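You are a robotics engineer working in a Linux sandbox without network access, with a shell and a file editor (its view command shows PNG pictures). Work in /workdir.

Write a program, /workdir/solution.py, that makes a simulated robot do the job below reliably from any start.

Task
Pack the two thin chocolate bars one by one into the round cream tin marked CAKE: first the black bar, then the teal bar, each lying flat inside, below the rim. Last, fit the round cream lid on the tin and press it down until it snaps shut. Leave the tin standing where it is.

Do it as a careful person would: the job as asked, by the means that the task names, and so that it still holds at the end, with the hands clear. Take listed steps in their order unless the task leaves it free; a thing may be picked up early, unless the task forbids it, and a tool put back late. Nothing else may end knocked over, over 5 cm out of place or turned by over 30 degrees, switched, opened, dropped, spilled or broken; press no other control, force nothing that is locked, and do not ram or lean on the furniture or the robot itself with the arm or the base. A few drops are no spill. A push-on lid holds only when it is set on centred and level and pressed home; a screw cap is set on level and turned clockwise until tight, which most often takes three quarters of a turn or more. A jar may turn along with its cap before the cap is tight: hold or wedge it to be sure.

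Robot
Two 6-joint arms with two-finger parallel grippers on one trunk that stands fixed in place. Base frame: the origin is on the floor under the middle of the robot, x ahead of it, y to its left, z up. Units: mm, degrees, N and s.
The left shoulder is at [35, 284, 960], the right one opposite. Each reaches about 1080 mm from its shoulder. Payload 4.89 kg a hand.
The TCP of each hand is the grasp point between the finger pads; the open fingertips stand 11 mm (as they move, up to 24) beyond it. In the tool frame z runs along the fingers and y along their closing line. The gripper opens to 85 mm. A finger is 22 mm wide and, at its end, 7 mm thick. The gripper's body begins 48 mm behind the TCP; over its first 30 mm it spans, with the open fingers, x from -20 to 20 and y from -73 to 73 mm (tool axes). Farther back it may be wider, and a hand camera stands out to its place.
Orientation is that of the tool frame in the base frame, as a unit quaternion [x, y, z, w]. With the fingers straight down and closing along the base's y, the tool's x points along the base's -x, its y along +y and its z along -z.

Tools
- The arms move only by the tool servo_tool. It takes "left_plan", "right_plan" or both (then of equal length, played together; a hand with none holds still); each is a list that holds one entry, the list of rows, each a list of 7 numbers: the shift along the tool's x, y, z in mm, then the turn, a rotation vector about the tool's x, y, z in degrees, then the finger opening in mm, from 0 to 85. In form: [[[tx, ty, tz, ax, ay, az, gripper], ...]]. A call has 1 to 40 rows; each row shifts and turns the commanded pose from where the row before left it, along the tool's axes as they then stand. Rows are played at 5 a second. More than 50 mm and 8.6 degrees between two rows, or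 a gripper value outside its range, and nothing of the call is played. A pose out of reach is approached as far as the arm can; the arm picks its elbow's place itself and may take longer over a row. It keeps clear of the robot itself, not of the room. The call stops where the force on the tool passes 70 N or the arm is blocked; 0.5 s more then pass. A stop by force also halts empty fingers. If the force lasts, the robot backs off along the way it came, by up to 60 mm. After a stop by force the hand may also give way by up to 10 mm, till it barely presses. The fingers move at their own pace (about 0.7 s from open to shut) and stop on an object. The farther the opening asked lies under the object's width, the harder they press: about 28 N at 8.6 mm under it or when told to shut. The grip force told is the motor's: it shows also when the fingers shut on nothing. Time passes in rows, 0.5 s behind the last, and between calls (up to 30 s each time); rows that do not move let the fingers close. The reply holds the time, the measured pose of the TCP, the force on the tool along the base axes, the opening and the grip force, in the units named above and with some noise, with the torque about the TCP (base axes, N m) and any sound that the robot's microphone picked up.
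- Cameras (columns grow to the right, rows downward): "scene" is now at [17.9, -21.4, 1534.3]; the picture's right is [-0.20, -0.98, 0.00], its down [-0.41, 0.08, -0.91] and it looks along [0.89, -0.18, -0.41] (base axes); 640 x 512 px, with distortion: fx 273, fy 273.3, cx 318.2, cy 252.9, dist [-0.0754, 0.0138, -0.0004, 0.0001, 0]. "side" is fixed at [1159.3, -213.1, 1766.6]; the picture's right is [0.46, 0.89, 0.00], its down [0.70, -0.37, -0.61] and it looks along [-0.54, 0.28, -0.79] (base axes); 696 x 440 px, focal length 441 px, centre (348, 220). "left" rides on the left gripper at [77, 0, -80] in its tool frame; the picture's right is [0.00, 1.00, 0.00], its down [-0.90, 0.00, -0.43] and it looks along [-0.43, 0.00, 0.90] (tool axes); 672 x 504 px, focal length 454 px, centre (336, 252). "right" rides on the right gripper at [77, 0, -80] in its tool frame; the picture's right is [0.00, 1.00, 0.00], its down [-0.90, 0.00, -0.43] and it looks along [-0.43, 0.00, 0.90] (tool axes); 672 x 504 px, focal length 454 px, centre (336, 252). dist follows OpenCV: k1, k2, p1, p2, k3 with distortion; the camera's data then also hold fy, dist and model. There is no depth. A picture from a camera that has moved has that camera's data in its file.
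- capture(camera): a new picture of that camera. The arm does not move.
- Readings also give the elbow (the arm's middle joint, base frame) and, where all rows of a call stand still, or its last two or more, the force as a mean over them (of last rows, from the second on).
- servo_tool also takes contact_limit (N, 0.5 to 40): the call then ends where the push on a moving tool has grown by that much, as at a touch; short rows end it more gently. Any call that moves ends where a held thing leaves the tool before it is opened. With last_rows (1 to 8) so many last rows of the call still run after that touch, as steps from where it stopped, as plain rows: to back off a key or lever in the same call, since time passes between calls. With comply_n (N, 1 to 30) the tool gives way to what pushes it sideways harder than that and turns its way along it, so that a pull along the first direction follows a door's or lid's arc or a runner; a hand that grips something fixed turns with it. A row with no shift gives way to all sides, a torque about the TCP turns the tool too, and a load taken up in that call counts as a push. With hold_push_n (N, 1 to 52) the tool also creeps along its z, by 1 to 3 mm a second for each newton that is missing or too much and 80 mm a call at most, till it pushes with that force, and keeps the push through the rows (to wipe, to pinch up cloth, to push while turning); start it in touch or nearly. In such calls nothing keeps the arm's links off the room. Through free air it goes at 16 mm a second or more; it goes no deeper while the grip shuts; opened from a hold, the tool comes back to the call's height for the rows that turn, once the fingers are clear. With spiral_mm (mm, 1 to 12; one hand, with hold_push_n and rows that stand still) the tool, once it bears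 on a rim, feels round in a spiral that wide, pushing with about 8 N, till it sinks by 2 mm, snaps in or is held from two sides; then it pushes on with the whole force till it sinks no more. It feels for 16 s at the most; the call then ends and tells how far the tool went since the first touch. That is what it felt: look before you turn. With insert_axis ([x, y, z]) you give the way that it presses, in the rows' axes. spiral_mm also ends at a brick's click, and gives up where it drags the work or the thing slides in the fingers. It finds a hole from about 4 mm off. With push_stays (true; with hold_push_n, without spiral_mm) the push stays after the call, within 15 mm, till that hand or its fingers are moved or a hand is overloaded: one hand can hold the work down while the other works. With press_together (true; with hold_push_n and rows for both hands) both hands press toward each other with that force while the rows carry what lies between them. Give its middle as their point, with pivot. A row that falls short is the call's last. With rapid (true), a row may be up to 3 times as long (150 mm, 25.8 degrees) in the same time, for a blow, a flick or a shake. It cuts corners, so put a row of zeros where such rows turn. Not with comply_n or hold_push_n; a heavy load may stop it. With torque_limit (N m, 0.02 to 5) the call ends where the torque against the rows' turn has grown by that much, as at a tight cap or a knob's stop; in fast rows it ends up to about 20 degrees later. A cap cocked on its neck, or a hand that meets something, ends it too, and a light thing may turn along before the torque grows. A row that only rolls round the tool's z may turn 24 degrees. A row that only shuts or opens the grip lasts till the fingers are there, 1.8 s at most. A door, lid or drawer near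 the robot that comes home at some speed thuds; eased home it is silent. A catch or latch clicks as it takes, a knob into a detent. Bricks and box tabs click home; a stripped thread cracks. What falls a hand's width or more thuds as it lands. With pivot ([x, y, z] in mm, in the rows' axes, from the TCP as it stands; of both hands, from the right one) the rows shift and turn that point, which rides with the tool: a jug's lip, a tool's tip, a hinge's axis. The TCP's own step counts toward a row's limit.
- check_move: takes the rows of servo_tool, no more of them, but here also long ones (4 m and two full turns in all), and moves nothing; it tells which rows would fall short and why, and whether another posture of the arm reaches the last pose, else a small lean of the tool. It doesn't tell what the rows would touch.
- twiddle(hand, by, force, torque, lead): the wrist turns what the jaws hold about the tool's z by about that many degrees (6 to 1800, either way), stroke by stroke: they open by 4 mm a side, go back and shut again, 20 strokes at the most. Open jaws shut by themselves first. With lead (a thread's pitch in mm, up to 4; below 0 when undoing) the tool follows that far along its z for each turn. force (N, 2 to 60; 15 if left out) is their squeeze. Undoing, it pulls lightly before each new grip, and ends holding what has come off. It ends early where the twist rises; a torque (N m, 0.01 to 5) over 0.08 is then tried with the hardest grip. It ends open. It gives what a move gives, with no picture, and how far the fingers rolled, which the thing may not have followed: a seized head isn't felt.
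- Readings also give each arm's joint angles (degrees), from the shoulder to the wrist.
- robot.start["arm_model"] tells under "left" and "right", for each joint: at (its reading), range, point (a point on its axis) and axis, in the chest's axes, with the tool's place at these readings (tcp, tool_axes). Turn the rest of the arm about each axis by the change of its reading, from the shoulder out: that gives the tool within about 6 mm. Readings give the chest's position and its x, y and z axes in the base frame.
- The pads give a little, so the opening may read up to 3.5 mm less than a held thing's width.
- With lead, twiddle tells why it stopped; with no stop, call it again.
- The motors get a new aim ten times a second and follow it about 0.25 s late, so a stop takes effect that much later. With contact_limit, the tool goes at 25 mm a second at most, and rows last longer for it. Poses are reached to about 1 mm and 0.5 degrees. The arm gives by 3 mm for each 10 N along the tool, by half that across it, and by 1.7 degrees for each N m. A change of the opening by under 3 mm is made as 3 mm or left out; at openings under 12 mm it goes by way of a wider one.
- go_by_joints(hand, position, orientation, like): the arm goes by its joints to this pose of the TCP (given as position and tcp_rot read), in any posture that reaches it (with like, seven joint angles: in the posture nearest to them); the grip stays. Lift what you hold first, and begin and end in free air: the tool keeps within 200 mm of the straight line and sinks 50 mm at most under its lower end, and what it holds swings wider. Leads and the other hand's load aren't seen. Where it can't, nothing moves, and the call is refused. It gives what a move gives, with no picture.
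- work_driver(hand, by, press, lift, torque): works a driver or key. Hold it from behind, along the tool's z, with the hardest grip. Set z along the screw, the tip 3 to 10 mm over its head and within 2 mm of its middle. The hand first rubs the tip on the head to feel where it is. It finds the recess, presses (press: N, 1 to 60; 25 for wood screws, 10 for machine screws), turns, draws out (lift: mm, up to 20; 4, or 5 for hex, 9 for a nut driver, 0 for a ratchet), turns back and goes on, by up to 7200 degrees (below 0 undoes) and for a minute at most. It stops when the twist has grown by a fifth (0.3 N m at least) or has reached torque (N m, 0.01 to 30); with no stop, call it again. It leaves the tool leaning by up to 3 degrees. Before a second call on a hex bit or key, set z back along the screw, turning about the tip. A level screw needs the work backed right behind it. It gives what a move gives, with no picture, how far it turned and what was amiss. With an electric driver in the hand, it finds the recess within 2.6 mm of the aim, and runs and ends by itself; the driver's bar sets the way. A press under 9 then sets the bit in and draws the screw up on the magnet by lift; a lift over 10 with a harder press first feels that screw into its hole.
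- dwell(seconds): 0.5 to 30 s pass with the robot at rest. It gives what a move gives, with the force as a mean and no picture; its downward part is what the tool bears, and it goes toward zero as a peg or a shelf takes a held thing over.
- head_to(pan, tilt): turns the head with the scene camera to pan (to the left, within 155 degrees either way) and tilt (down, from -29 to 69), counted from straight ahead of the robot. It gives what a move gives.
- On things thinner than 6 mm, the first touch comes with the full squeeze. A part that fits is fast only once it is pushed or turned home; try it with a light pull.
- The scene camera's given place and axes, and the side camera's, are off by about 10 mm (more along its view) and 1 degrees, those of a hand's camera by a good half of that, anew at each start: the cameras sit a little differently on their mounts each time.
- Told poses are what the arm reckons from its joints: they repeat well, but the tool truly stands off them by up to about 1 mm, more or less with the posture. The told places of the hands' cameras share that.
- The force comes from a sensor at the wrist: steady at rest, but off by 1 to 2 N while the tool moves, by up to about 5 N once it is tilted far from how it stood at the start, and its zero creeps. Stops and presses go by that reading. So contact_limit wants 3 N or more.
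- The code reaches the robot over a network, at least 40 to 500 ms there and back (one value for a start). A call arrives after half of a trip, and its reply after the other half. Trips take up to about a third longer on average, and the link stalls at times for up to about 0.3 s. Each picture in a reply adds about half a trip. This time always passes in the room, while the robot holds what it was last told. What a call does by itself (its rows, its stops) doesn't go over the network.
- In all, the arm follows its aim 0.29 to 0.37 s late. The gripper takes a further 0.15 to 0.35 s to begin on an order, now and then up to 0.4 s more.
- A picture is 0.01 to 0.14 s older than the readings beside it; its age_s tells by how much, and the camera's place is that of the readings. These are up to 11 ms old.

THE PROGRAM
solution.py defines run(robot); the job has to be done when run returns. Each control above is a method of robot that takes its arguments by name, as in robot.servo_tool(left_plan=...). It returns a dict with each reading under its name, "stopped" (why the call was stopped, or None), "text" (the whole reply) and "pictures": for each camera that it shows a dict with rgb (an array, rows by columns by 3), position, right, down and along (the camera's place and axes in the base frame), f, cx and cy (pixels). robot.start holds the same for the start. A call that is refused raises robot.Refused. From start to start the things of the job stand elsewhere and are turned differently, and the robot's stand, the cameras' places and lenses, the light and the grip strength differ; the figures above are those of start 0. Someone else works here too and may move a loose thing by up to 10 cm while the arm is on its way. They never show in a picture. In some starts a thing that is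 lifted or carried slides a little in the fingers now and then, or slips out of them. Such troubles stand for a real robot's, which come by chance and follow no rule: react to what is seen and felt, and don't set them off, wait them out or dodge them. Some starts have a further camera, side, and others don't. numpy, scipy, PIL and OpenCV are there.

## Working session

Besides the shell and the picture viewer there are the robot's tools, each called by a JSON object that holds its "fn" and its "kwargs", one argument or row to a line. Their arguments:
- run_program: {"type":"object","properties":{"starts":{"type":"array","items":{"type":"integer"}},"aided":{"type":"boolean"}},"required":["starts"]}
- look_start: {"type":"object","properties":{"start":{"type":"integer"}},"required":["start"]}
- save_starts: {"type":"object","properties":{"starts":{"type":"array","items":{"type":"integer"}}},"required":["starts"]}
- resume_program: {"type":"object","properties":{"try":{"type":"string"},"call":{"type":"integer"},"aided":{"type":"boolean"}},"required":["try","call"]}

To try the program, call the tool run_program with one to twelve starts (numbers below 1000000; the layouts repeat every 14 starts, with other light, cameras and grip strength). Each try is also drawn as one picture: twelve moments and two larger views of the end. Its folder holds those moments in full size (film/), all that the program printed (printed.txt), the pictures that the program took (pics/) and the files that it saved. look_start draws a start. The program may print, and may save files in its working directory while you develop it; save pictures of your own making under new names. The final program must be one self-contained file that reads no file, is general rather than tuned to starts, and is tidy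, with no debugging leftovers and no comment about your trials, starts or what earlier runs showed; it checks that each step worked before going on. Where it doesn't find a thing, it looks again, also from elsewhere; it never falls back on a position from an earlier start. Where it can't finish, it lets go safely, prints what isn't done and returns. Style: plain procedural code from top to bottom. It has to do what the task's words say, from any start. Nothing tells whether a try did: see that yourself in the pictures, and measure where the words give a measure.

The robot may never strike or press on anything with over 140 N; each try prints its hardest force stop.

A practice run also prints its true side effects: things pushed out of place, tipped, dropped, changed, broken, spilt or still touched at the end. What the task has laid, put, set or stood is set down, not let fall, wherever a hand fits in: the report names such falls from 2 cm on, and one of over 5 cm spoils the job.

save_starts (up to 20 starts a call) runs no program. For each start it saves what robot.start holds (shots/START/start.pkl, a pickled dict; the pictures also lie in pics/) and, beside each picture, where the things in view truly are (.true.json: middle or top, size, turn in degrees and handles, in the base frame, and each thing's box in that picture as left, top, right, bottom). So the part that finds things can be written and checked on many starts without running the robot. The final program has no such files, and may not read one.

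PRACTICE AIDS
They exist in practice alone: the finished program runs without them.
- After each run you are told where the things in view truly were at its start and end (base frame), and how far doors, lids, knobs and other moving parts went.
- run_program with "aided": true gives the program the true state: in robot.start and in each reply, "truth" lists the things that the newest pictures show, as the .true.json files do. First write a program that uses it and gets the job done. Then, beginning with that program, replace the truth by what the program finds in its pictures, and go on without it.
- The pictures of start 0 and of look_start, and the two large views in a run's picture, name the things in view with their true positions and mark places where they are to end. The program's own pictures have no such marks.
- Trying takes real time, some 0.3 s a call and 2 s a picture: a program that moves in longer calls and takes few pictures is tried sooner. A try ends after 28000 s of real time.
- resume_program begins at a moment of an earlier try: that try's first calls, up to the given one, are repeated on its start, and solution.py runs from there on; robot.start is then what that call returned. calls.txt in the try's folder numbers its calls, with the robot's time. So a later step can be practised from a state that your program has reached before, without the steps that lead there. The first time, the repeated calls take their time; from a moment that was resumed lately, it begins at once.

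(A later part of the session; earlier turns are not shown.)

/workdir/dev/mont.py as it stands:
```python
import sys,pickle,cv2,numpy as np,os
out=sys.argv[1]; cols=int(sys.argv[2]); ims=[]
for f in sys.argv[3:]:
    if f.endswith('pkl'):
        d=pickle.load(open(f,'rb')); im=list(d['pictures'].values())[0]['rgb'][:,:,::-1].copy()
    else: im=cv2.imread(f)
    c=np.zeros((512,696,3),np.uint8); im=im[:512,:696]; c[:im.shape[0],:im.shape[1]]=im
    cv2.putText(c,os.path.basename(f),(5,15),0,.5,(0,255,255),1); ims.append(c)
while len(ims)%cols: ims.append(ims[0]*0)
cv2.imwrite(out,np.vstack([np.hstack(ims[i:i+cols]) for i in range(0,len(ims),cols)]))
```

{"fn": "run_program", "kwargs": {
  "starts": [14,15,16,17,19,23],
  "aided": true
}}

```text
start 14: the program ran to its end; ended at 181 s after 101 calls; force stops 0; side effects: none; picture: runs/004_start14/film.png
truly, at the start (base frame, mm): chocolate bar middle [820.0, -95.0, 887.0], turned 113.0 degrees; cake box top [809.0, 116.0, 884.0], turned 86.0 degrees; chocolate bar middle [754.0, -289.0, 887.0], turned -98.0 degrees; biscuit tin middle [809.0, 116.0, 922.0], turned 86.0 degrees; lid middle [840.0, 340.0, 897.0], turned -90.0 degrees
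truly, at the end (base frame, mm): chocolate bar middle [810.0, 116.0, 891.0], turned -172.0 degrees; cake box top [810.0, 116.0, 884.0], turned 86.0 degrees; chocolate bar middle [810.0, 117.0, 903.0], turned -133.0 degrees; biscuit tin middle [810.0, 116.0, 922.0], turned 86.0 degrees; lid middle [810.0, 116.0, 968.0], turned -90.0 degrees; bamboo skewer middle [990.0, 70.0, 882.0], turned -94.0 degrees; teaspoon middle [1000.0, 310.0, 887.0], turned -82.0 degrees; baking cupboard drawer middle [936.0, 200.0, 758.0], slid to 0.0 (shut 0.0, open 475.0); small glass bowl middle [1150.0, 200.0, 925.0], turned -90.0 degrees; oven glove middle [806.0, -569.0, 894.0], turned -86.0 degrees; loaf tin middle [1105.0, -145.0, 915.0], turned 2.0 degrees
truly, parts that move: baking cupboard drawer slides from 0 (shut) to 475 (open) mm: 0 at the start, 0 to 0 on the way, 0 at the end; crockery cupboard door turns from 0 (shut) to 108 (open) degrees: 0 at the start, 0 to 0 on the way, 0 at the end
lidgrip biscuit tin [809.0, 116.0, 922.0] 86.0 0
      truth lidgrip lid [840.0, 340.0, 897.0] -90.0 0
move left [ 840.  340. 1040.] err [ 0.4  0.2 -0.1] [-0.23  0.34 -0.  ] F [-0.2, -0.2, -1.5] [-0.53, -0.1, -1.18] gap 21.1 40.6 [ -3.9 747.6  -3.9] t 162.8
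      truth lidlift chocolate bar [809.0, 116.0, 891.0] -172.0 0
      truth lidlift chocolate bar [809.0, 117.0, 903.0] -133.0 1
      truth lidlift biscuit tin [809.0, 116.0, 922.0] 86.0 0
      truth lidlift lid [841.0, 340.0, 1013.0] -90.0 1
move left [ 809.  116. 1040.] err [ 0.1 -0.6  0.4] [-0.   -0.23 -0.  ] F [-0.2, 0.3, -1.3] [-0.32, -0.08, -1.12] gap 21.1 40.8 [ 12.6 767.4  12.6] t 166.3
      truth lidover chocolate bar [809.0, 116.0, 891.0] -172.0 0
      truth lidover chocolate bar [809.0, 117.0, 903.0] -133.0 1
      truth lidover biscuit tin [809.0, 116.0, 922.0] 86.0 0
      truth lidover lid [810.0, 116.0, 1012.0] -90.0 4
      truth monitor chocolate bar [809.0, 116.0, 891.0] -172.0 0
      truth monitor chocolate bar [809.0, 117.0, 903.0] -133.0 1
      truth monitor biscuit tin [809.0, 116.0, 922.0] 86.0 0
      truth monitor lid [810.0, 117.0, 1012.0] -90.0 4
   >> stopped in row 19 (left hand): the force on the tool changed by as much as was asked; the commanded pose now lies on the row's line, as far along as the tool got
move left [809. 116. 980.] err [ 0.9 -0.4 36.2] [ 0.23 -0.23 -0.  ] F [-0.5, -0.2, -1.4] None gap 21.1 40.1 [ 12.5 757.8  12.5] t 171.3
      truth monitor chocolate bar [809.0, 116.0, 891.0] -172.0 0
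      truth monitor chocolate bar [809.0, 117.0, 903.0] -133.0 1
      truth monitor biscuit tin [809.0, 116.0, 922.0] 86.0 0
      truth monitor lid [810.0, 117.0, 988.0] -90.0 3
   >> heard: snap
push [808.5, 115.8, 996.0] [-6.9, 1.7, 22.9]
dwell [808.6, 115.7, 996.0] [-6.4, 1.6, 23.0]
grip 45 [809.1, 116.0, 995.9] 44.8 0.0 [-0.2, 0.3, 0.4] 178.5
move left [ 809.  116. 1080.] err [  0.   -0.7 -12.8] [-0.34  0.11 -0.  ] F [-0.3, 0.2, -0.2] [-0.98, 0.18, 0.54] gap 44.8 0.0 [ 12.7 781.   12.7] t 180.1
      truth end chocolate bar [810.0, 116.0, 891.0] -172.0 0
      truth end chocolate bar [810.0, 117.0, 903.0] -133.0 1
      truth end biscuit tin [810.0, 116.0, 922.0] 86.0 0
      truth end lid [810.0, 116.0, 968.0] -90.0 0
      truth monitor chocolate bar [810.0, 116.0, 891.0] -172.0 0
      truth monitor chocolate bar [810.0, 117.0, 903.0] -133.0 1
      truth monitor biscuit tin [810.0, 116.0, 922.0] 86.0 0
      truth monitor lid [810.0, 116.0, 968.0] -90.0 0

start 15: the program ran to its end; ended at 167 s after 96 calls; force stops 0; side effects: none; picture: runs/004_start15/film.png
truly, at the start (base frame, mm): chocolate bar middle [680.0, -207.0, 887.0], turned 91.0 degrees; cake box top [753.0, 11.0, 884.0], turned 0.0 degrees; chocolate bar middle [780.0, -300.0, 887.0], turned -90.0 degrees; biscuit tin middle [753.0, 11.0, 922.0], turned 0.0 degrees; lid middle [790.0, 340.0, 897.0], turned -90.0 degrees
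truly, at the end (base frame, mm): chocolate bar middle [752.0, 11.0, 891.0], turned 44.0 degrees; cake box top [752.0, 11.0, 884.0], turned 0.0 degrees; chocolate bar middle [753.0, 11.0, 903.0], turned -136.0 degrees; biscuit tin middle [752.0, 11.0, 922.0], turned 0.0 degrees; lid middle [752.0, 11.0, 968.0], turned -91.0 degrees; bamboo skewer middle [940.0, 70.0, 882.0], turned -94.0 degrees; oven glove middle [756.0, -569.0, 894.0], turned -86.0 degrees; loaf tin middle [1055.0, -145.0, 915.0], turned 2.0 degrees; baking cupboard drawer middle [886.0, 200.0, 758.0], slid to 0.0 (shut 0.0, open 475.0); teaspoon middle [950.0, 310.0, 887.0], turned -82.0 degrees; small glass bowl middle [1100.0, 200.0, 925.0], turned -90.0 degrees; pastry brush middle [1030.0, -245.0, 886.0], turned -2.0 degrees
truly, parts that move: baking cupboard drawer slides from 0 (shut) to 475 (open) mm: 0 at the start, 0 to 0 on the way, 0 at the end; oven door turns from 0 (shut) to 88 (open) degrees: -0 at the start, -0 to -0 on the way, -0 at the end; crockery cupboard door turns from 0 (shut) to 108 (open) degrees: 0 at the start, 0 to 0 on the way, 0 at the end
 chocolate bar [753.0, 11.0, 903.0] -136.0 1
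      truth lidgrip biscuit tin [753.0, 11.0, 922.0] 0.0 0
      truth lidgrip lid [790.0, 340.0, 897.0] -90.0 0
move left [ 790.  340. 1040.] err [-0.4 -0.2 -0.1] [-0.23  0.11 -0.23] F [0.2, 0.3, -1.8] [-0.17, 0.07, -1.48] gap 21.2 35.0 [ -4.2 700.7  -3.9] t 146.0
      truth lidlift chocolate bar [753.0, 11.0, 891.0] 44.0 0
      truth lidlift chocolate bar [753.0, 11.0, 903.0] -136.0 1
      truth lidlift biscuit tin [753.0, 11.0, 922.0] 0.0 0
      truth lidlift lid [790.0, 340.0, 1012.0] -90.0 0
move left [ 753.   11. 1040.] err [-2.2 -0.3 -0.2] [ 0.23 -0.46  0.34] F [0.0, 0.5, -1.0] [-0.15, 0.14, -1.18] gap 21.2 35.0 [ 21.  760.5  20.7] t 150.3
      truth lidover chocolate bar [753.0, 11.0, 891.0] 44.0 0
      truth lidover chocolate bar [753.0, 11.0, 903.0] -136.0 1
      truth lidover biscuit tin [753.0, 11.0, 922.0] 0.0 0
      truth lidover lid [751.0, 11.0, 1012.0] -91.0 0
      truth monitor chocolate bar [753.0, 11.0, 891.0] 44.0 0
      truth monitor chocolate bar [753.0, 11.0, 903.0] -136.0 1
      truth monitor biscuit tin [753.0, 11.0, 922.0] 0.0 0
      truth monitor lid [751.0, 11.0, 1012.0] -91.0 0
   >> stopped in row 32 (left hand): the force on the tool changed by as much as was asked; the commanded pose now lies on the row's line, as far along as the tool got
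move left [753.  11. 980.] err [-0.9 -0.4 16.8] [ 0.23 -0.    0.34] F [0.5, 0.0, 1.1] None gap 21.2 34.5 [ 20.9 746.4  20.6] t 158.0
      truth monitor chocolate bar [752.0, 11.0, 891.0] 44.0 0
      truth monitor chocolate bar [753.0, 11.0, 903.0] -136.0 1
      truth monitor biscuit tin [753.0, 11.0, 922.0] 0.0 0
      truth monitor lid [752.0, 11.0, 969.0] -91.0 0
   >> heard: snap
push [752.2, 10.7, 995.6] [0.3, 1.4, 24.8]
dwell [752.2, 10.7, 995.6] [0.3, 1.4, 24.8]
grip 45 [752.3, 10.7, 995.7] 44.8 0.1 [0.2, 0.2, 0.3] 165.0
move left [ 753.   11. 1080.] err [  0.5  -0.7 -14.7] [-0.46  0.46 -0.23] F [-0.1, 0.4, 0.4] [-0.55, 0.47, 0.78] gap 44.8 0.1 [ 21.1 779.1  21.3] t 166.7
      truth end chocolate bar [752.0, 11.0, 891.0] 44.0 0
      truth end chocolate bar [753.0, 11.0, 903.0] -136.0 1
      truth end biscuit tin [752.0, 11.0, 922.0] 0.0 0
      truth end lid [752.0, 11.0, 968.0] -91.0 0
      truth monitor chocolate bar [752.0, 11.0, 891.0] 44.0 0
      truth monitor chocolate bar [753.0, 11.0, 903.0] -136.0 1
      truth monitor biscuit tin [752.0, 11.0, 922.0] 0.0 0
      truth monitor lid [752.0, 11.0, 968.0] -91.0 0

start 16: the program ran to its end; ended at 173 s after 102 calls; force stops 0; side effects: none; picture: runs/004_start16/film.png
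truly, at the start (base frame, mm): chocolate bar middle [742.0, -40.0, 887.0], turned 34.0 degrees; cake box top [820.0, 150.0, 884.0], turned -90.0 degrees; chocolate bar middle [721.0, -208.0, 887.0], turned 162.0 degrees; biscuit tin middle [820.0, 150.0, 922.0], turned -90.0 degrees; lid middle [790.0, 390.0, 897.0], turned -90.0 degrees
truly, at the end (base frame, mm): chocolate bar middle [821.0, 148.0, 891.0], turned 49.0 degrees; cake box top [821.0, 150.0, 884.0], turned -90.0 degrees; chocolate bar middle [823.0, 149.0, 903.0], turned -172.0 degrees; biscuit tin middle [821.0, 150.0, 922.0], turned -90.0 degrees; lid middle [821.0, 150.0, 968.0], turned -91.0 degrees; bamboo skewer middle [940.0, 120.0, 882.0], turned -94.0 degrees; teaspoon middle [950.0, 360.0, 887.0], turned -82.0 degrees; small glass bowl middle [1100.0, 250.0, 925.0], turned -90.0 degrees; baking cupboard drawer middle [886.0, 250.0, 758.0], slid to 0.0 (shut 0.0, open 475.0); loaf tin middle [1055.0, -95.0, 915.0], turned 2.0 degrees; oven glove middle [756.0, -519.0, 894.0], turned -86.0 degrees; pastry brush middle [1030.0, -195.0, 886.0], turned -2.0 degrees; silicone spatula middle [1189.0, 97.0, 886.0], turned 154.0 degrees
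truly, parts that move: baking cupboard drawer slides from 0 (shut) to 475 (open) mm: 0 at the start, 0 to 0 on the way, 0 at the end; crockery cupboard door turns from 0 (shut) to 108 (open) degrees: 0 at the start, 0 to 0 on the way, 0 at the end
      truth lidgrip biscuit tin [820.0, 150.0, 922.0] -90.0 0
      truth lidgrip lid [790.0, 390.0, 897.0] -90.0 0
move left [ 790.  390. 1040.] err [-0.9  0.4 -0.1] [0.   0.   0.34] F [-0.1, -0.1, -1.4] [-0.38, -0.13, -0.86] gap 21.2 42.5 [ -8.3 696.2  -8.6] t 153.4
      truth lidlift chocolate bar [820.0, 148.0, 891.0] 49.0 0
      truth lidlift chocolate bar [822.0, 148.0, 903.0] -172.0 2
      truth lidlift biscuit tin [820.0, 150.0, 922.0] -90.0 0
      truth lidlift lid [789.0, 391.0, 1013.0] -91.0 0
move left [ 820.  150. 1040.] err [0.7 0.8 0.5] [ 0.34 -0.11 -0.23] F [0.2, 0.0, -1.4] [0.34, -0.41, -1.15] gap 21.2 43.4 [  9.8 765.8  10.1] t 156.7
      truth lidover chocolate bar [820.0, 148.0, 891.0] 49.0 0
      truth lidover chocolate bar [822.0, 148.0, 903.0] -172.0 2
      truth lidover biscuit tin [820.0, 150.0, 922.0] -90.0 0
      truth lidover lid [821.0, 151.0, 1014.0] -90.0 0
      truth monitor chocolate bar [820.0, 148.0, 891.0] 49.0 0
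      truth monitor chocolate bar [822.0, 148.0, 903.0] -172.0 2
      truth monitor biscuit tin [820.0, 150.0, 922.0] -90.0 0
      truth monitor lid [821.0, 151.0, 1014.0] -90.0 0
   >> stopped in row 33 (left hand): the force on the tool changed by as much as was asked; the commanded pose now lies on the row's line, as far along as the tool got
move left [820. 150. 980.] err [ 0.7  0.  16. ] [-0.11 -0.11  0.23] F [-0.9, -0.9, 0.2] None gap 21.2 42.6 [ 10.  749.1   9.8] t 164.0
      truth monitor chocolate bar [820.0, 148.0, 891.0] 49.0 0
      truth monitor chocolate bar [822.0, 148.0, 903.0] -172.0 2
      truth monitor biscuit tin [820.0, 150.0, 922.0] -90.0 0
      truth monitor lid [821.0, 150.0, 969.0] -90.0 0
   >> heard: snap
push [820.2, 150.0, 994.7] [-3.8, -2.7, 24.3]
dwell [820.2, 150.1, 994.7] [-3.4, -2.5, 23.9]
grip 45 [820.6, 150.2, 994.7] 44.8 0.2 [0.0, -0.2, 0.4] 170.8
move left [ 820.  150. 1080.] err [  0.6   0.1 -13.3] [-0.46  0.34 -0.23] F [-0.6, 0.0, -0.1] [-0.54, 0.2, 0.57] gap 44.8 0.1 [ 10.1 780.5  10.3] t 172.3
      truth end chocolate bar [821.0, 148.0, 891.0] 49.0 0
      truth end chocolate bar [823.0, 149.0, 903.0] -172.0 2
      truth end biscuit tin [821.0, 150.0, 922.0] -90.0 0
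      truth end lid [821.0, 150.0, 968.0] -91.0 0
      truth monitor chocolate bar [821.0, 148.0, 891.0] 49.0 0
      truth monitor chocolate bar [823.0, 149.0, 903.0] -172.0 2
      truth monitor biscuit tin [821.0, 150.0, 922.0] -90.0 0
      truth monitor lid [821.0, 150.0, 968.0] -91.0 0

start 17: the program ran to its end; ended at 195 s after 101 calls; force stops 0; side effects: none; picture: runs/004_start17/film.png
truly, at the start (base frame, mm): chocolate bar middle [742.0, -121.0, 887.0], turned 91.0 degrees; cake box top [753.0, 100.0, 884.0], turned 17.0 degrees; chocolate bar middle [780.0, -300.0, 887.0], turned -90.0 degrees; biscuit tin middle [753.0, 100.0, 922.0], turned 17.0 degrees; lid middle [790.0, 340.0, 897.0], turned -90.0 degrees
truly, at the end (base frame, mm): chocolate bar middle [754.0, 100.0, 891.0], turned 48.0 degrees; cake box top [753.0, 100.0, 884.0], turned 17.0 degrees; chocolate bar middle [753.0, 100.0, 903.0], turned -132.0 degrees; biscuit tin middle [753.0, 100.0, 922.0], turned 17.0 degrees; lid middle [753.0, 100.0, 968.0], turned -90.0 degrees; bamboo skewer middle [940.0, 70.0, 882.0], turned -94.0 degrees; teaspoon middle [950.0, 310.0, 887.0], turned -82.0 degrees; baking cupboard drawer middle [886.0, 200.0, 758.0], slid to 0.0 (shut 0.0, open 475.0); small glass bowl middle [1100.0, 200.0, 925.0], turned -90.0 degrees; oven glove middle [756.0, -569.0, 894.0], turned -86.0 degrees; loaf tin middle [1055.0, -145.0, 915.0], turned 2.0 degrees
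truly, parts that move: baking cupboard drawer slides from 0 (shut) to 475 (open) mm: 0 at the start, 0 to 0 on the way, 0 at the end; oven door turns from 0 (shut) to 88 (open) degrees: -0 at the start, -0 to -0 on the way, -0 at the end
0.0, 903.0] -132.0 1
      truth lidgrip biscuit tin [753.0, 100.0, 922.0] 17.0 0
      truth lidgrip lid [790.0, 339.0, 897.0] -90.0 0
move left [ 790.  340. 1040.] err [-0.3 -0.2 -0.9] [ 0.    0.   -0.46] F [0.3, 1.3, -1.6] [-0.23, 1.12, -1.25] gap 21.2 29.9 [ -4.2 699.8  -3.8] t 171.1
      truth lidlift chocolate bar [754.0, 101.0, 891.0] 48.0 0
      truth lidlift chocolate bar [753.0, 100.0, 903.0] -132.0 1
      truth lidlift biscuit tin [753.0, 100.0, 922.0] 17.0 0
      truth lidlift lid [791.0, 339.0, 1011.0] -90.0 0
move left [ 753.  100. 1040.] err [-1.   0.3  0.5] [0.   0.   0.11] F [-0.4, 0.8, -1.2] [-0.31, 0.59, -1.14] gap 21.2 29.7 [ 14.7 726.   14.6] t 175.1
      truth lidover chocolate bar [754.0, 101.0, 891.0] 48.0 0
      truth lidover chocolate bar [753.0, 100.0, 903.0] -132.0 1
      truth lidover biscuit tin [753.0, 100.0, 922.0] 17.0 0
      truth lidover lid [753.0, 99.0, 1012.0] -90.0 0
      truth monitor chocolate bar [754.0, 101.0, 891.0] 48.0 0
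      truth monitor chocolate bar [753.0, 100.0, 903.0] -132.0 1
      truth monitor biscuit tin [753.0, 100.0, 922.0] 17.0 0
      truth monitor lid [753.0, 99.0, 1012.0] -90.0 0
   >> stopped in row 32 (left hand): the force on the tool changed by as much as was asked; the commanded pose now lies on the row's line, as far along as the tool got
move left [753. 100. 980.] err [-0.2  0.5 16.7] [0.   0.   0.11] F [0.2, 1.2, 0.5] None gap 21.2 29.8 [ 14.6 708.2  14.5] t 183.6
      truth monitor chocolate bar [754.0, 101.0, 891.0] 48.0 0
      truth monitor chocolate bar [753.0, 100.0, 903.0] -132.0 1
      truth monitor biscuit tin [753.0, 100.0, 922.0] 17.0 0
      truth monitor lid [753.0, 99.0, 969.0] -90.0 0
   >> heard: snap
push [752.8, 100.7, 994.8] [-2.4, 4.1, 22.6]
dwell [752.8, 100.7, 994.7] [-2.2, 4.0, 22.9]
grip 45 [752.9, 100.6, 994.7] 44.7 0.1 [0.5, 0.5, 0.3] 191.8
move left [ 753.  100. 1080.] err [  0.   -0.7 -12.9] [0.11 0.46 0.11] F [0.3, 0.9, 0.0] [-0.08, 0.91, 0.62] gap 44.7 0.0 [ 14.7 741.1  14.5] t 193.6
      truth end chocolate bar [754.0, 100.0, 891.0] 48.0 0
      truth end chocolate bar [753.0, 100.0, 903.0] -132.0 1
      truth end biscuit tin [753.0, 100.0, 922.0] 17.0 0
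      truth end lid [753.0, 100.0, 968.0] -90.0 0
      truth monitor chocolate bar [754.0, 100.0, 891.0] 48.0 0
      truth monitor chocolate bar [753.0, 100.0, 903.0] -132.0 1
      truth monitor biscuit tin [753.0, 100.0, 922.0] 17.0 0
      truth monitor lid [753.0, 100.0, 968.0] -90.0 0

start 19: the program ran to its end; ended at 98 s after 53 calls; force stops 0; side effects: none; picture: runs/004_start19/film.png
truly, at the start (base frame, mm): chocolate bar middle [853.0, -94.0, 887.0], turned 146.0 degrees; cake box top [829.0, 109.0, 884.0], turned 1.0 degrees; chocolate bar middle [827.0, -290.0, 887.0], turned 178.0 degrees; biscuit tin middle [829.0, 109.0, 922.0], turned 1.0 degrees
truly, at the end (base frame, mm): chocolate bar middle [830.0, 110.0, 891.0], turned -173.0 degrees; cake box top [829.0, 109.0, 884.0], turned 1.0 degrees; chocolate bar middle [814.0, -185.0, 887.0], turned 147.0 degrees; biscuit tin middle [829.0, 109.0, 922.0], turned 1.0 degrees; bamboo skewer middle [990.0, 70.0, 882.0], turned -94.0 degrees; loaf tin middle [1105.0, -145.0, 915.0], turned 2.0 degrees
truly, parts that move: baking cupboard drawer slides from 0 (shut) to 475 (open) mm: 0 at the start, 0 to 0 on the way, 0 at the end; oven door turns from 0 (shut) to 88 (open) degrees: -0 at the start, -0 to -0 on the way, -0 at the end; crockery cupboard door turns from 0 (shut) to 108 (open) degrees: 0 at the start, 0 to 0 on the way, 0 at the end
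t 78.4
      truth hover chocolate bar [830.0, 110.0, 891.0] -173.0 0
      truth hover chocolate bar [827.0, -290.0, 887.0] 178.0 0
      truth hover biscuit tin [829.0, 109.0, 922.0] 1.0 0
move right [ 827. -290.  905.] err [0.1 0.1 0.3] [-0.14  0.15  0.31] F [0.5, 0.3, 0.8] None gap 84.8 0.1 [-5.00e-01  7.92e+02  1.70e+00] t 80.7
   >> stopped in row 9 (right hand): the force on the tool changed by as much as was asked; the commanded pose now lies on the row's line, as far along as the tool got
move right [ 827. -290.  885.] err [-0.1  0.   8.8] [ 0.06 -0.21 -0.12] F [-0.2, 0.5, 1.7] None gap 85.2 0.1 [-5.000e-01  7.875e+02  1.300e+00] t 83.3
move right [ 827.  -290.   897.8] err [-0.1  0.1  0. ] [ 0.07  0.26 -0.12] F [-0.3, 0.7, 1.0] [-0.43, 0.88, 0.51] gap 84.8 0.0 [-5.000e-01  7.906e+02  1.300e+00] t 84.7
grip 60 [827.0, -290.0, 897.9] 75.7 28.9 [0.0, 1.0, 0.7] 86.6
      truth gripped chocolate bar [830.0, 110.0, 891.0] -173.0 0
      truth gripped chocolate bar [827.0, -290.0, 887.0] 178.0 0
      truth gripped biscuit tin [829.0, 109.0, 922.0] 1.0 0
move right [ 809.3 -293.  1005. ] err [ 0.05 -0.39 -0.7 ] [ 0.06  0.15 -0.12] F [0.2, 0.5, -1.1] [-0.14, 0.72, -0.14] gap 75.7 29.2 [-7.000e-01  8.066e+02  1.100e+00] t 89.1
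      truth lifted chocolate bar [830.0, 110.0, 891.0] -173.0 0
      truth lifted chocolate bar [809.0, -293.0, 993.0] 178.0 0
      truth lifted biscuit tin [829.0, 109.0, 922.0] 1.0 0
   >> stopped in row 7 (right hand): the held thing left the tool; the commanded pose is now the measured one
move right [ 829.  109. 1005.] err [ -13.3 -248.3    1.1] [ 3.030e+01 -5.000e-02 -7.594e+01] F [-0.8, 0.7, 0.7] None gap 60.0 0.1 [  5.3 785.   55. ] t 91.5
      truth overtin chocolate bar [830.0, 110.0, 891.0] -173.0 0
      truth overtin chocolate bar [814.0, -185.0, 887.0] 147.0 0
      truth overtin biscuit tin [829.0, 109.0, 922.0] 1.0 0
LOST
      truth lost chocolate bar [830.0, 110.0, 891.0] -173.0 0
      truth lost chocolate bar [814.0, -185.0, 887.0] 147.0 0
      truth lost biscuit tin [829.0, 109.0, 922.0] 1.0 0
grip 85 [815.9, -139.4, 1006.0] 84.8 0.2 [-0.6, 0.3, 0.5] 93.8
view 20 400 lean 0
move right [ 766.   -75.6 1174.6] err [ 0.16 -0.51  0.06] [ 0.13  0.12 -0.12] F [-1.6, -0.5, 1.1] [-1.7, -0.59, 0.57] gap 84.8 0.2 [ 11.6 704.8 147.3] t 97.2
      truth lost chocolate bar [830.0, 110.0, 891.0] -173.0 0
      truth lost chocolate bar [814.0, -185.0, 887.0] 147.0 0
      truth lost biscuit tin [829.0, 109.0, 922.0] 1.0 0

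start 23: the program ran to its end; ended at 66 s after 34 calls; force stops 0; side effects: none; picture: runs/004_start23/film.png
truly, at the start (base frame, mm): chocolate bar middle [794.0, -182.0, 887.0], turned 180.0 degrees; cake box top [814.0, 49.0, 884.0], turned 80.0 degrees; chocolate bar middle [741.0, -367.0, 887.0], turned 82.0 degrees; biscuit tin middle [814.0, 49.0, 922.0], turned 80.0 degrees; lid middle [790.0, 290.0, 897.0], turned -90.0 degrees
truly, at the end (base frame, mm): chocolate bar middle [794.0, -182.0, 887.0], turned 180.0 degrees; cake box top [814.0, 49.0, 884.0], turned 80.0 degrees; chocolate bar middle [741.0, -367.0, 887.0], turned 82.0 degrees; biscuit tin middle [814.0, 49.0, 922.0], turned 80.0 degrees; bamboo skewer middle [940.0, 20.0, 882.0], turned -94.0 degrees; loaf tin middle [1055.0, -195.0, 915.0], turned 2.0 degrees
truly, parts that move: baking cupboard drawer slides from 0 (shut) to 475 (open) mm: 0 at the start, 0 to 0 on the way, 0 at the end
794.0, -182.0, 887.0] 180.0 0
      truth hover chocolate bar [741.0, -367.0, 887.0] 82.0 0
      truth hover biscuit tin [814.0, 49.0, 922.0] 80.0 0
move right [ 794. -182.  905.] err [-0.4 -0.1 -0.4] [-0.04 -0.44  0.23] F [-0.3, -0.3, 0.8] None gap 85.3 0.0 [   9.   596.  -171.4] t 43.3
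   >> stopped in row 8 (right hand): the force on the tool changed by as much as was asked; the commanded pose now lies on the row's line, as far along as the tool got
move right [ 794. -182.  885.] err [-0.5 -0.1 10.3] [-0.36  0.01  0.05] F [-0.2, 0.1, 1.2] None gap 85.3 0.2 [   9.2  592.6 -171.4] t 45.5
move right [ 794.  -182.   899.3] err [ 0.6  0.4 -0.7] [ 0.27  0.01 -0.18] F [-0.4, 0.0, -0.3] [-0.4, -0.06, -0.01] gap 85.3 0.2 [   9.   593.6 -171.9] t 46.9
grip 60 [794.6, -181.6, 898.9] 75.6 37.7 [-0.1, -0.1, 0.5] 48.8
      truth gripped chocolate bar [794.0, -182.0, 887.0] -180.0 1
      truth gripped chocolate bar [741.0, -367.0, 887.0] 82.0 0
      truth gripped biscuit tin [814.0, 49.0, 922.0] 80.0 0
   >> stopped in row 5 (right hand): the held thing left the tool; the commanded pose is now the measured one
move right [ 794. -182. 1005.] err [ 0.  -0.6 -9.2] [0.07 0.15 0.25] F [-0.4, 0.3, -0.5] None gap 60.5 0.1 [   9.   620.4 -171.4] t 50.6
      truth lifted chocolate bar [794.0, -182.0, 887.0] 180.0 0
      truth lifted chocolate bar [741.0, -367.0, 887.0] 82.0 0
      truth lifted biscuit tin [814.0, 49.0, 922.0] 80.0 0
move right [ 814.   49. 1005.] err [-0.8  0.4  0.5] [-0.33  0.03  0.2 ] F [-0.2, -0.5, 0.0] [-0.06, 0.14, 0.02] gap 60.5 0.1 [  25.5  742.5 -159.6] t 53.5
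      truth overtin chocolate bar [794.0, -182.0, 887.0] 180.0 0
      truth overtin chocolate bar [741.0, -367.0, 887.0] 82.0 0
      truth overtin biscuit tin [814.0, 49.0, 922.0] 80.0 0
      truth overtin lid [790.0, 290.0, 897.0] -90.0 0
LOST
      truth lost chocolate bar [794.0, -182.0, 887.0] 180.0 0
      truth lost chocolate bar [741.0, -367.0, 887.0] 82.0 0
      truth lost biscuit tin [814.0, 49.0, 922.0] 80.0 0
      truth lost lid [790.0, 290.0, 897.0] -90.0 0
grip 85 [813.2, 49.2, 1005.6] 85.3 0.0 [-0.1, -0.6, -0.2] 55.4
view 20 400 lean 0
move right [ 766.   -75.6 1174.6] err [ 1.06 -0.71 -0.44] [ 0.45 -0.01 -0.16] F [-0.5, -0.1, -0.4] [-0.45, -0.09, -0.13] gap 85.3 0.1 [ 11.5 706.3 147.1] t 65.5
      truth lost chocolate bar [794.0, -182.0, 887.0] 180.0 0
      truth lost chocolate bar [741.0, -367.0, 887.0] 82.0 0
      truth lost biscuit tin [814.0, 49.0, 922.0] 80.0 0
```

```bash
cd /workdir; for s in 14 15 16 17; do echo == $s; grep -E "MOVED|heard|lean [1-9]" runs/004_start$s/printed.txt | tr '\n' ';'; echo; grep -E "truth (gripped|lifted|overtin|intin) choc" runs/004_start$s/printed.txt | awk '$7+0>905 {print $2,$5,$6,$7,$8,$9}' | tr '\n' ';'; echo; done; grep -B2 -A3 "left the tool" runs/004_start19/printed.txt | cut -c1-150 | head -3; cat runs/004_start19/calls.txt | tail -8 | cut -c1-200
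cd runs/004_start14; python3 /workdir/dev/mont.py /tmp/a.png 3 snap_0[1-8]* snap_10*  snap_12* snap_15* snap_23* 
```

```text
== 14
view 170 430 lean 26;view 170 430 lean 18;view 250 340 lean 26;view 170 210 lean 38;view 90 340 lean 20;MOVED;view 170 430 lean 16;view 250 340 lean 20;view 170 210 lean 22;view 90 340 lean 2;   >> heard: snap;
lifted [866.0, -141.0, 993.0] 113.0 0;overtin [808.0, 116.0, 993.0] -172.0 0;intin [808.0, 116.0, 919.0] -172.0 0;lifted [754.0, -289.0, 993.0] -97.0 0;overtin [809.0, 116.0, 987.0] -133.0 3;intin [810.0, 117.0, 914.0] -133.0 3;
== 15
view 170 430 lean 26;view 170 430 lean 18;view 250 340 lean 16;view 170 210 lean 24;view 90 340 lean 10;view 170 430 lean 16;view 250 340 lean 20;view 170 210 lean 22;view 90 340 lean 2;   >> heard: snap;
lifted [680.0, -208.0, 994.0] 91.0 1;overtin [752.0, 11.0, 993.0] 44.0 1;intin [752.0, 10.0, 919.0] 44.0 1;lifted [780.0, -301.0, 994.0] -90.0 1;overtin [753.0, 11.0, 993.0] -136.0 1;intin [753.0, 11.0, 918.0] -136.0 1;
== 16
view 170 430 lean 26;view 170 430 lean 18;view 325 230 lean 2;view 250 340 lean 28;view 170 210 lean 42;view 90 340 lean 24;MOVED;view 170 430 lean 16;view 250 340 lean 20;view 170 210 lean 22;view 90 340 lean 2;   >> heard: snap;
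lifted [795.0, -79.0, 993.0] 40.0 1;overtin [821.0, 149.0, 993.0] 49.0 1;intin [821.0, 148.0, 914.0] 49.0 3;lifted [720.0, -208.0, 993.0] 161.0 0;overtin [823.0, 148.0, 987.0] -172.0 4;intin [823.0, 148.0, 913.0] -172.0 3;
== 17
view 170 430 lean 26;view 170 430 lean 18;view 250 340 lean 20;view 170 210 lean 30;view 90 340 lean 16;MOVED;view 170 430 lean 16;view 250 340 lean 16;view 170 210 lean 16;   >> heard: snap;
lifted [742.0, -121.0, 993.0] 90.0 0;overtin [752.0, 100.0, 992.0] 49.0 1;intin [753.0, 100.0, 919.0] 49.0 0;lifted [862.0, -290.0, 993.0] -93.0 0;overtin [753.0, 100.0, 995.0] -131.0 1;intin [753.0, 100.0, 918.0] -132.0 1;
      truth lifted chocolate bar [809.0, -293.0, 993.0] 178.0 0
      truth lifted biscuit tin [829.0, 109.0, 922.0] 1.0 0
   >> stopped in row 7 (right hand): the held thing left the tool; the commanded pose is now the measured one
46 89.1 s servo_tool
47 89.3 s capture
48 91.5 s servo_tool
49 91.7 s capture
50 92.0 s capture
51 93.8 s servo_tool
52 97.2 s servo_tool
53 97.4 s capture
```

View /tmp/a.png

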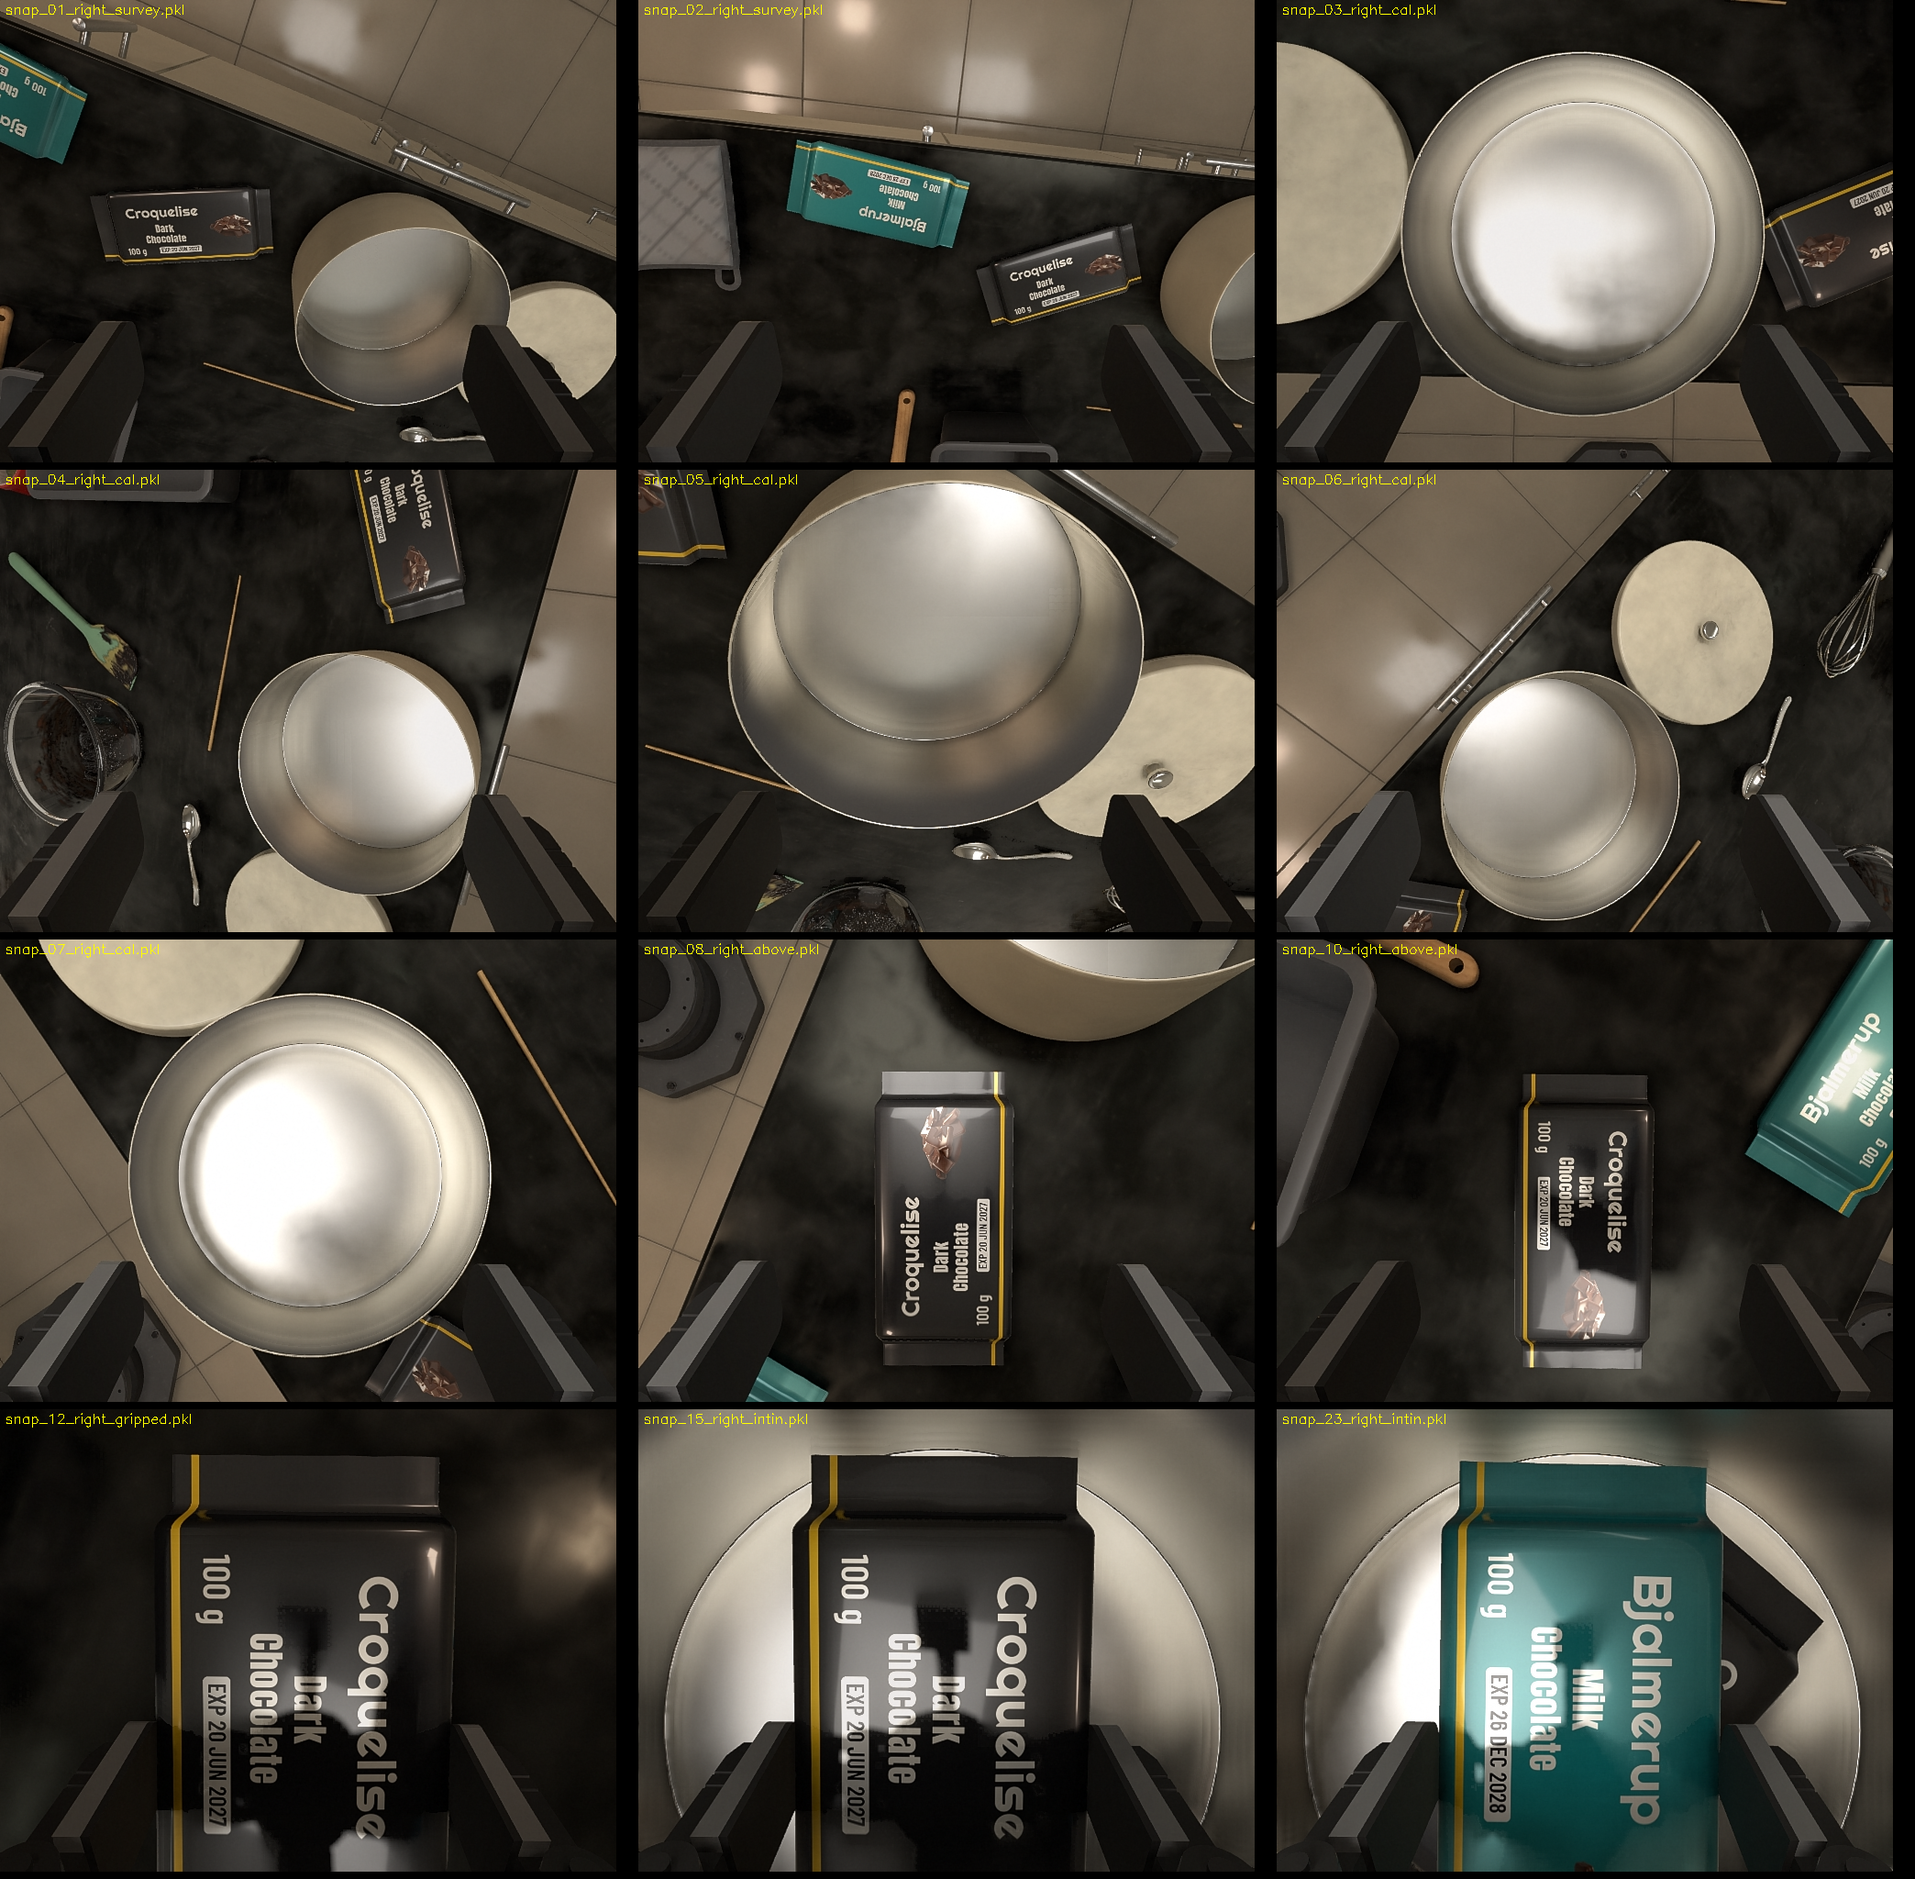

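```bash
cd /workdir; cat > dev/z.py <<'E'
import pickle,cv2,numpy as np,glob
def load(f):
    d=pickle.load(open(f,'rb')); return d,list(d['pictures'].values())[0]
tiles=[]
for s in (14,15,17,19):
  row=[]
  for n,(x,y) in (('03',(120,200)),('03',(470,330)),('04',(340,170)),('05',(480,50)),('05',(330,360)),('06',(160,270))):
    d,p=load(glob.glob(f'runs/004_start{s}/snap_{n}*')[0])
    row.append(cv2.resize(p['rgb'][y:y+60,x:x+70,::-1],None,fx=4,fy=4,interpolation=cv2.INTER_NEAREST))
  tiles.append(np.hstack(row))
cv2.imwrite('/tmp/a.png',np.vstack(tiles))
E
python3 dev/z.py
```

```text
(no output)
```

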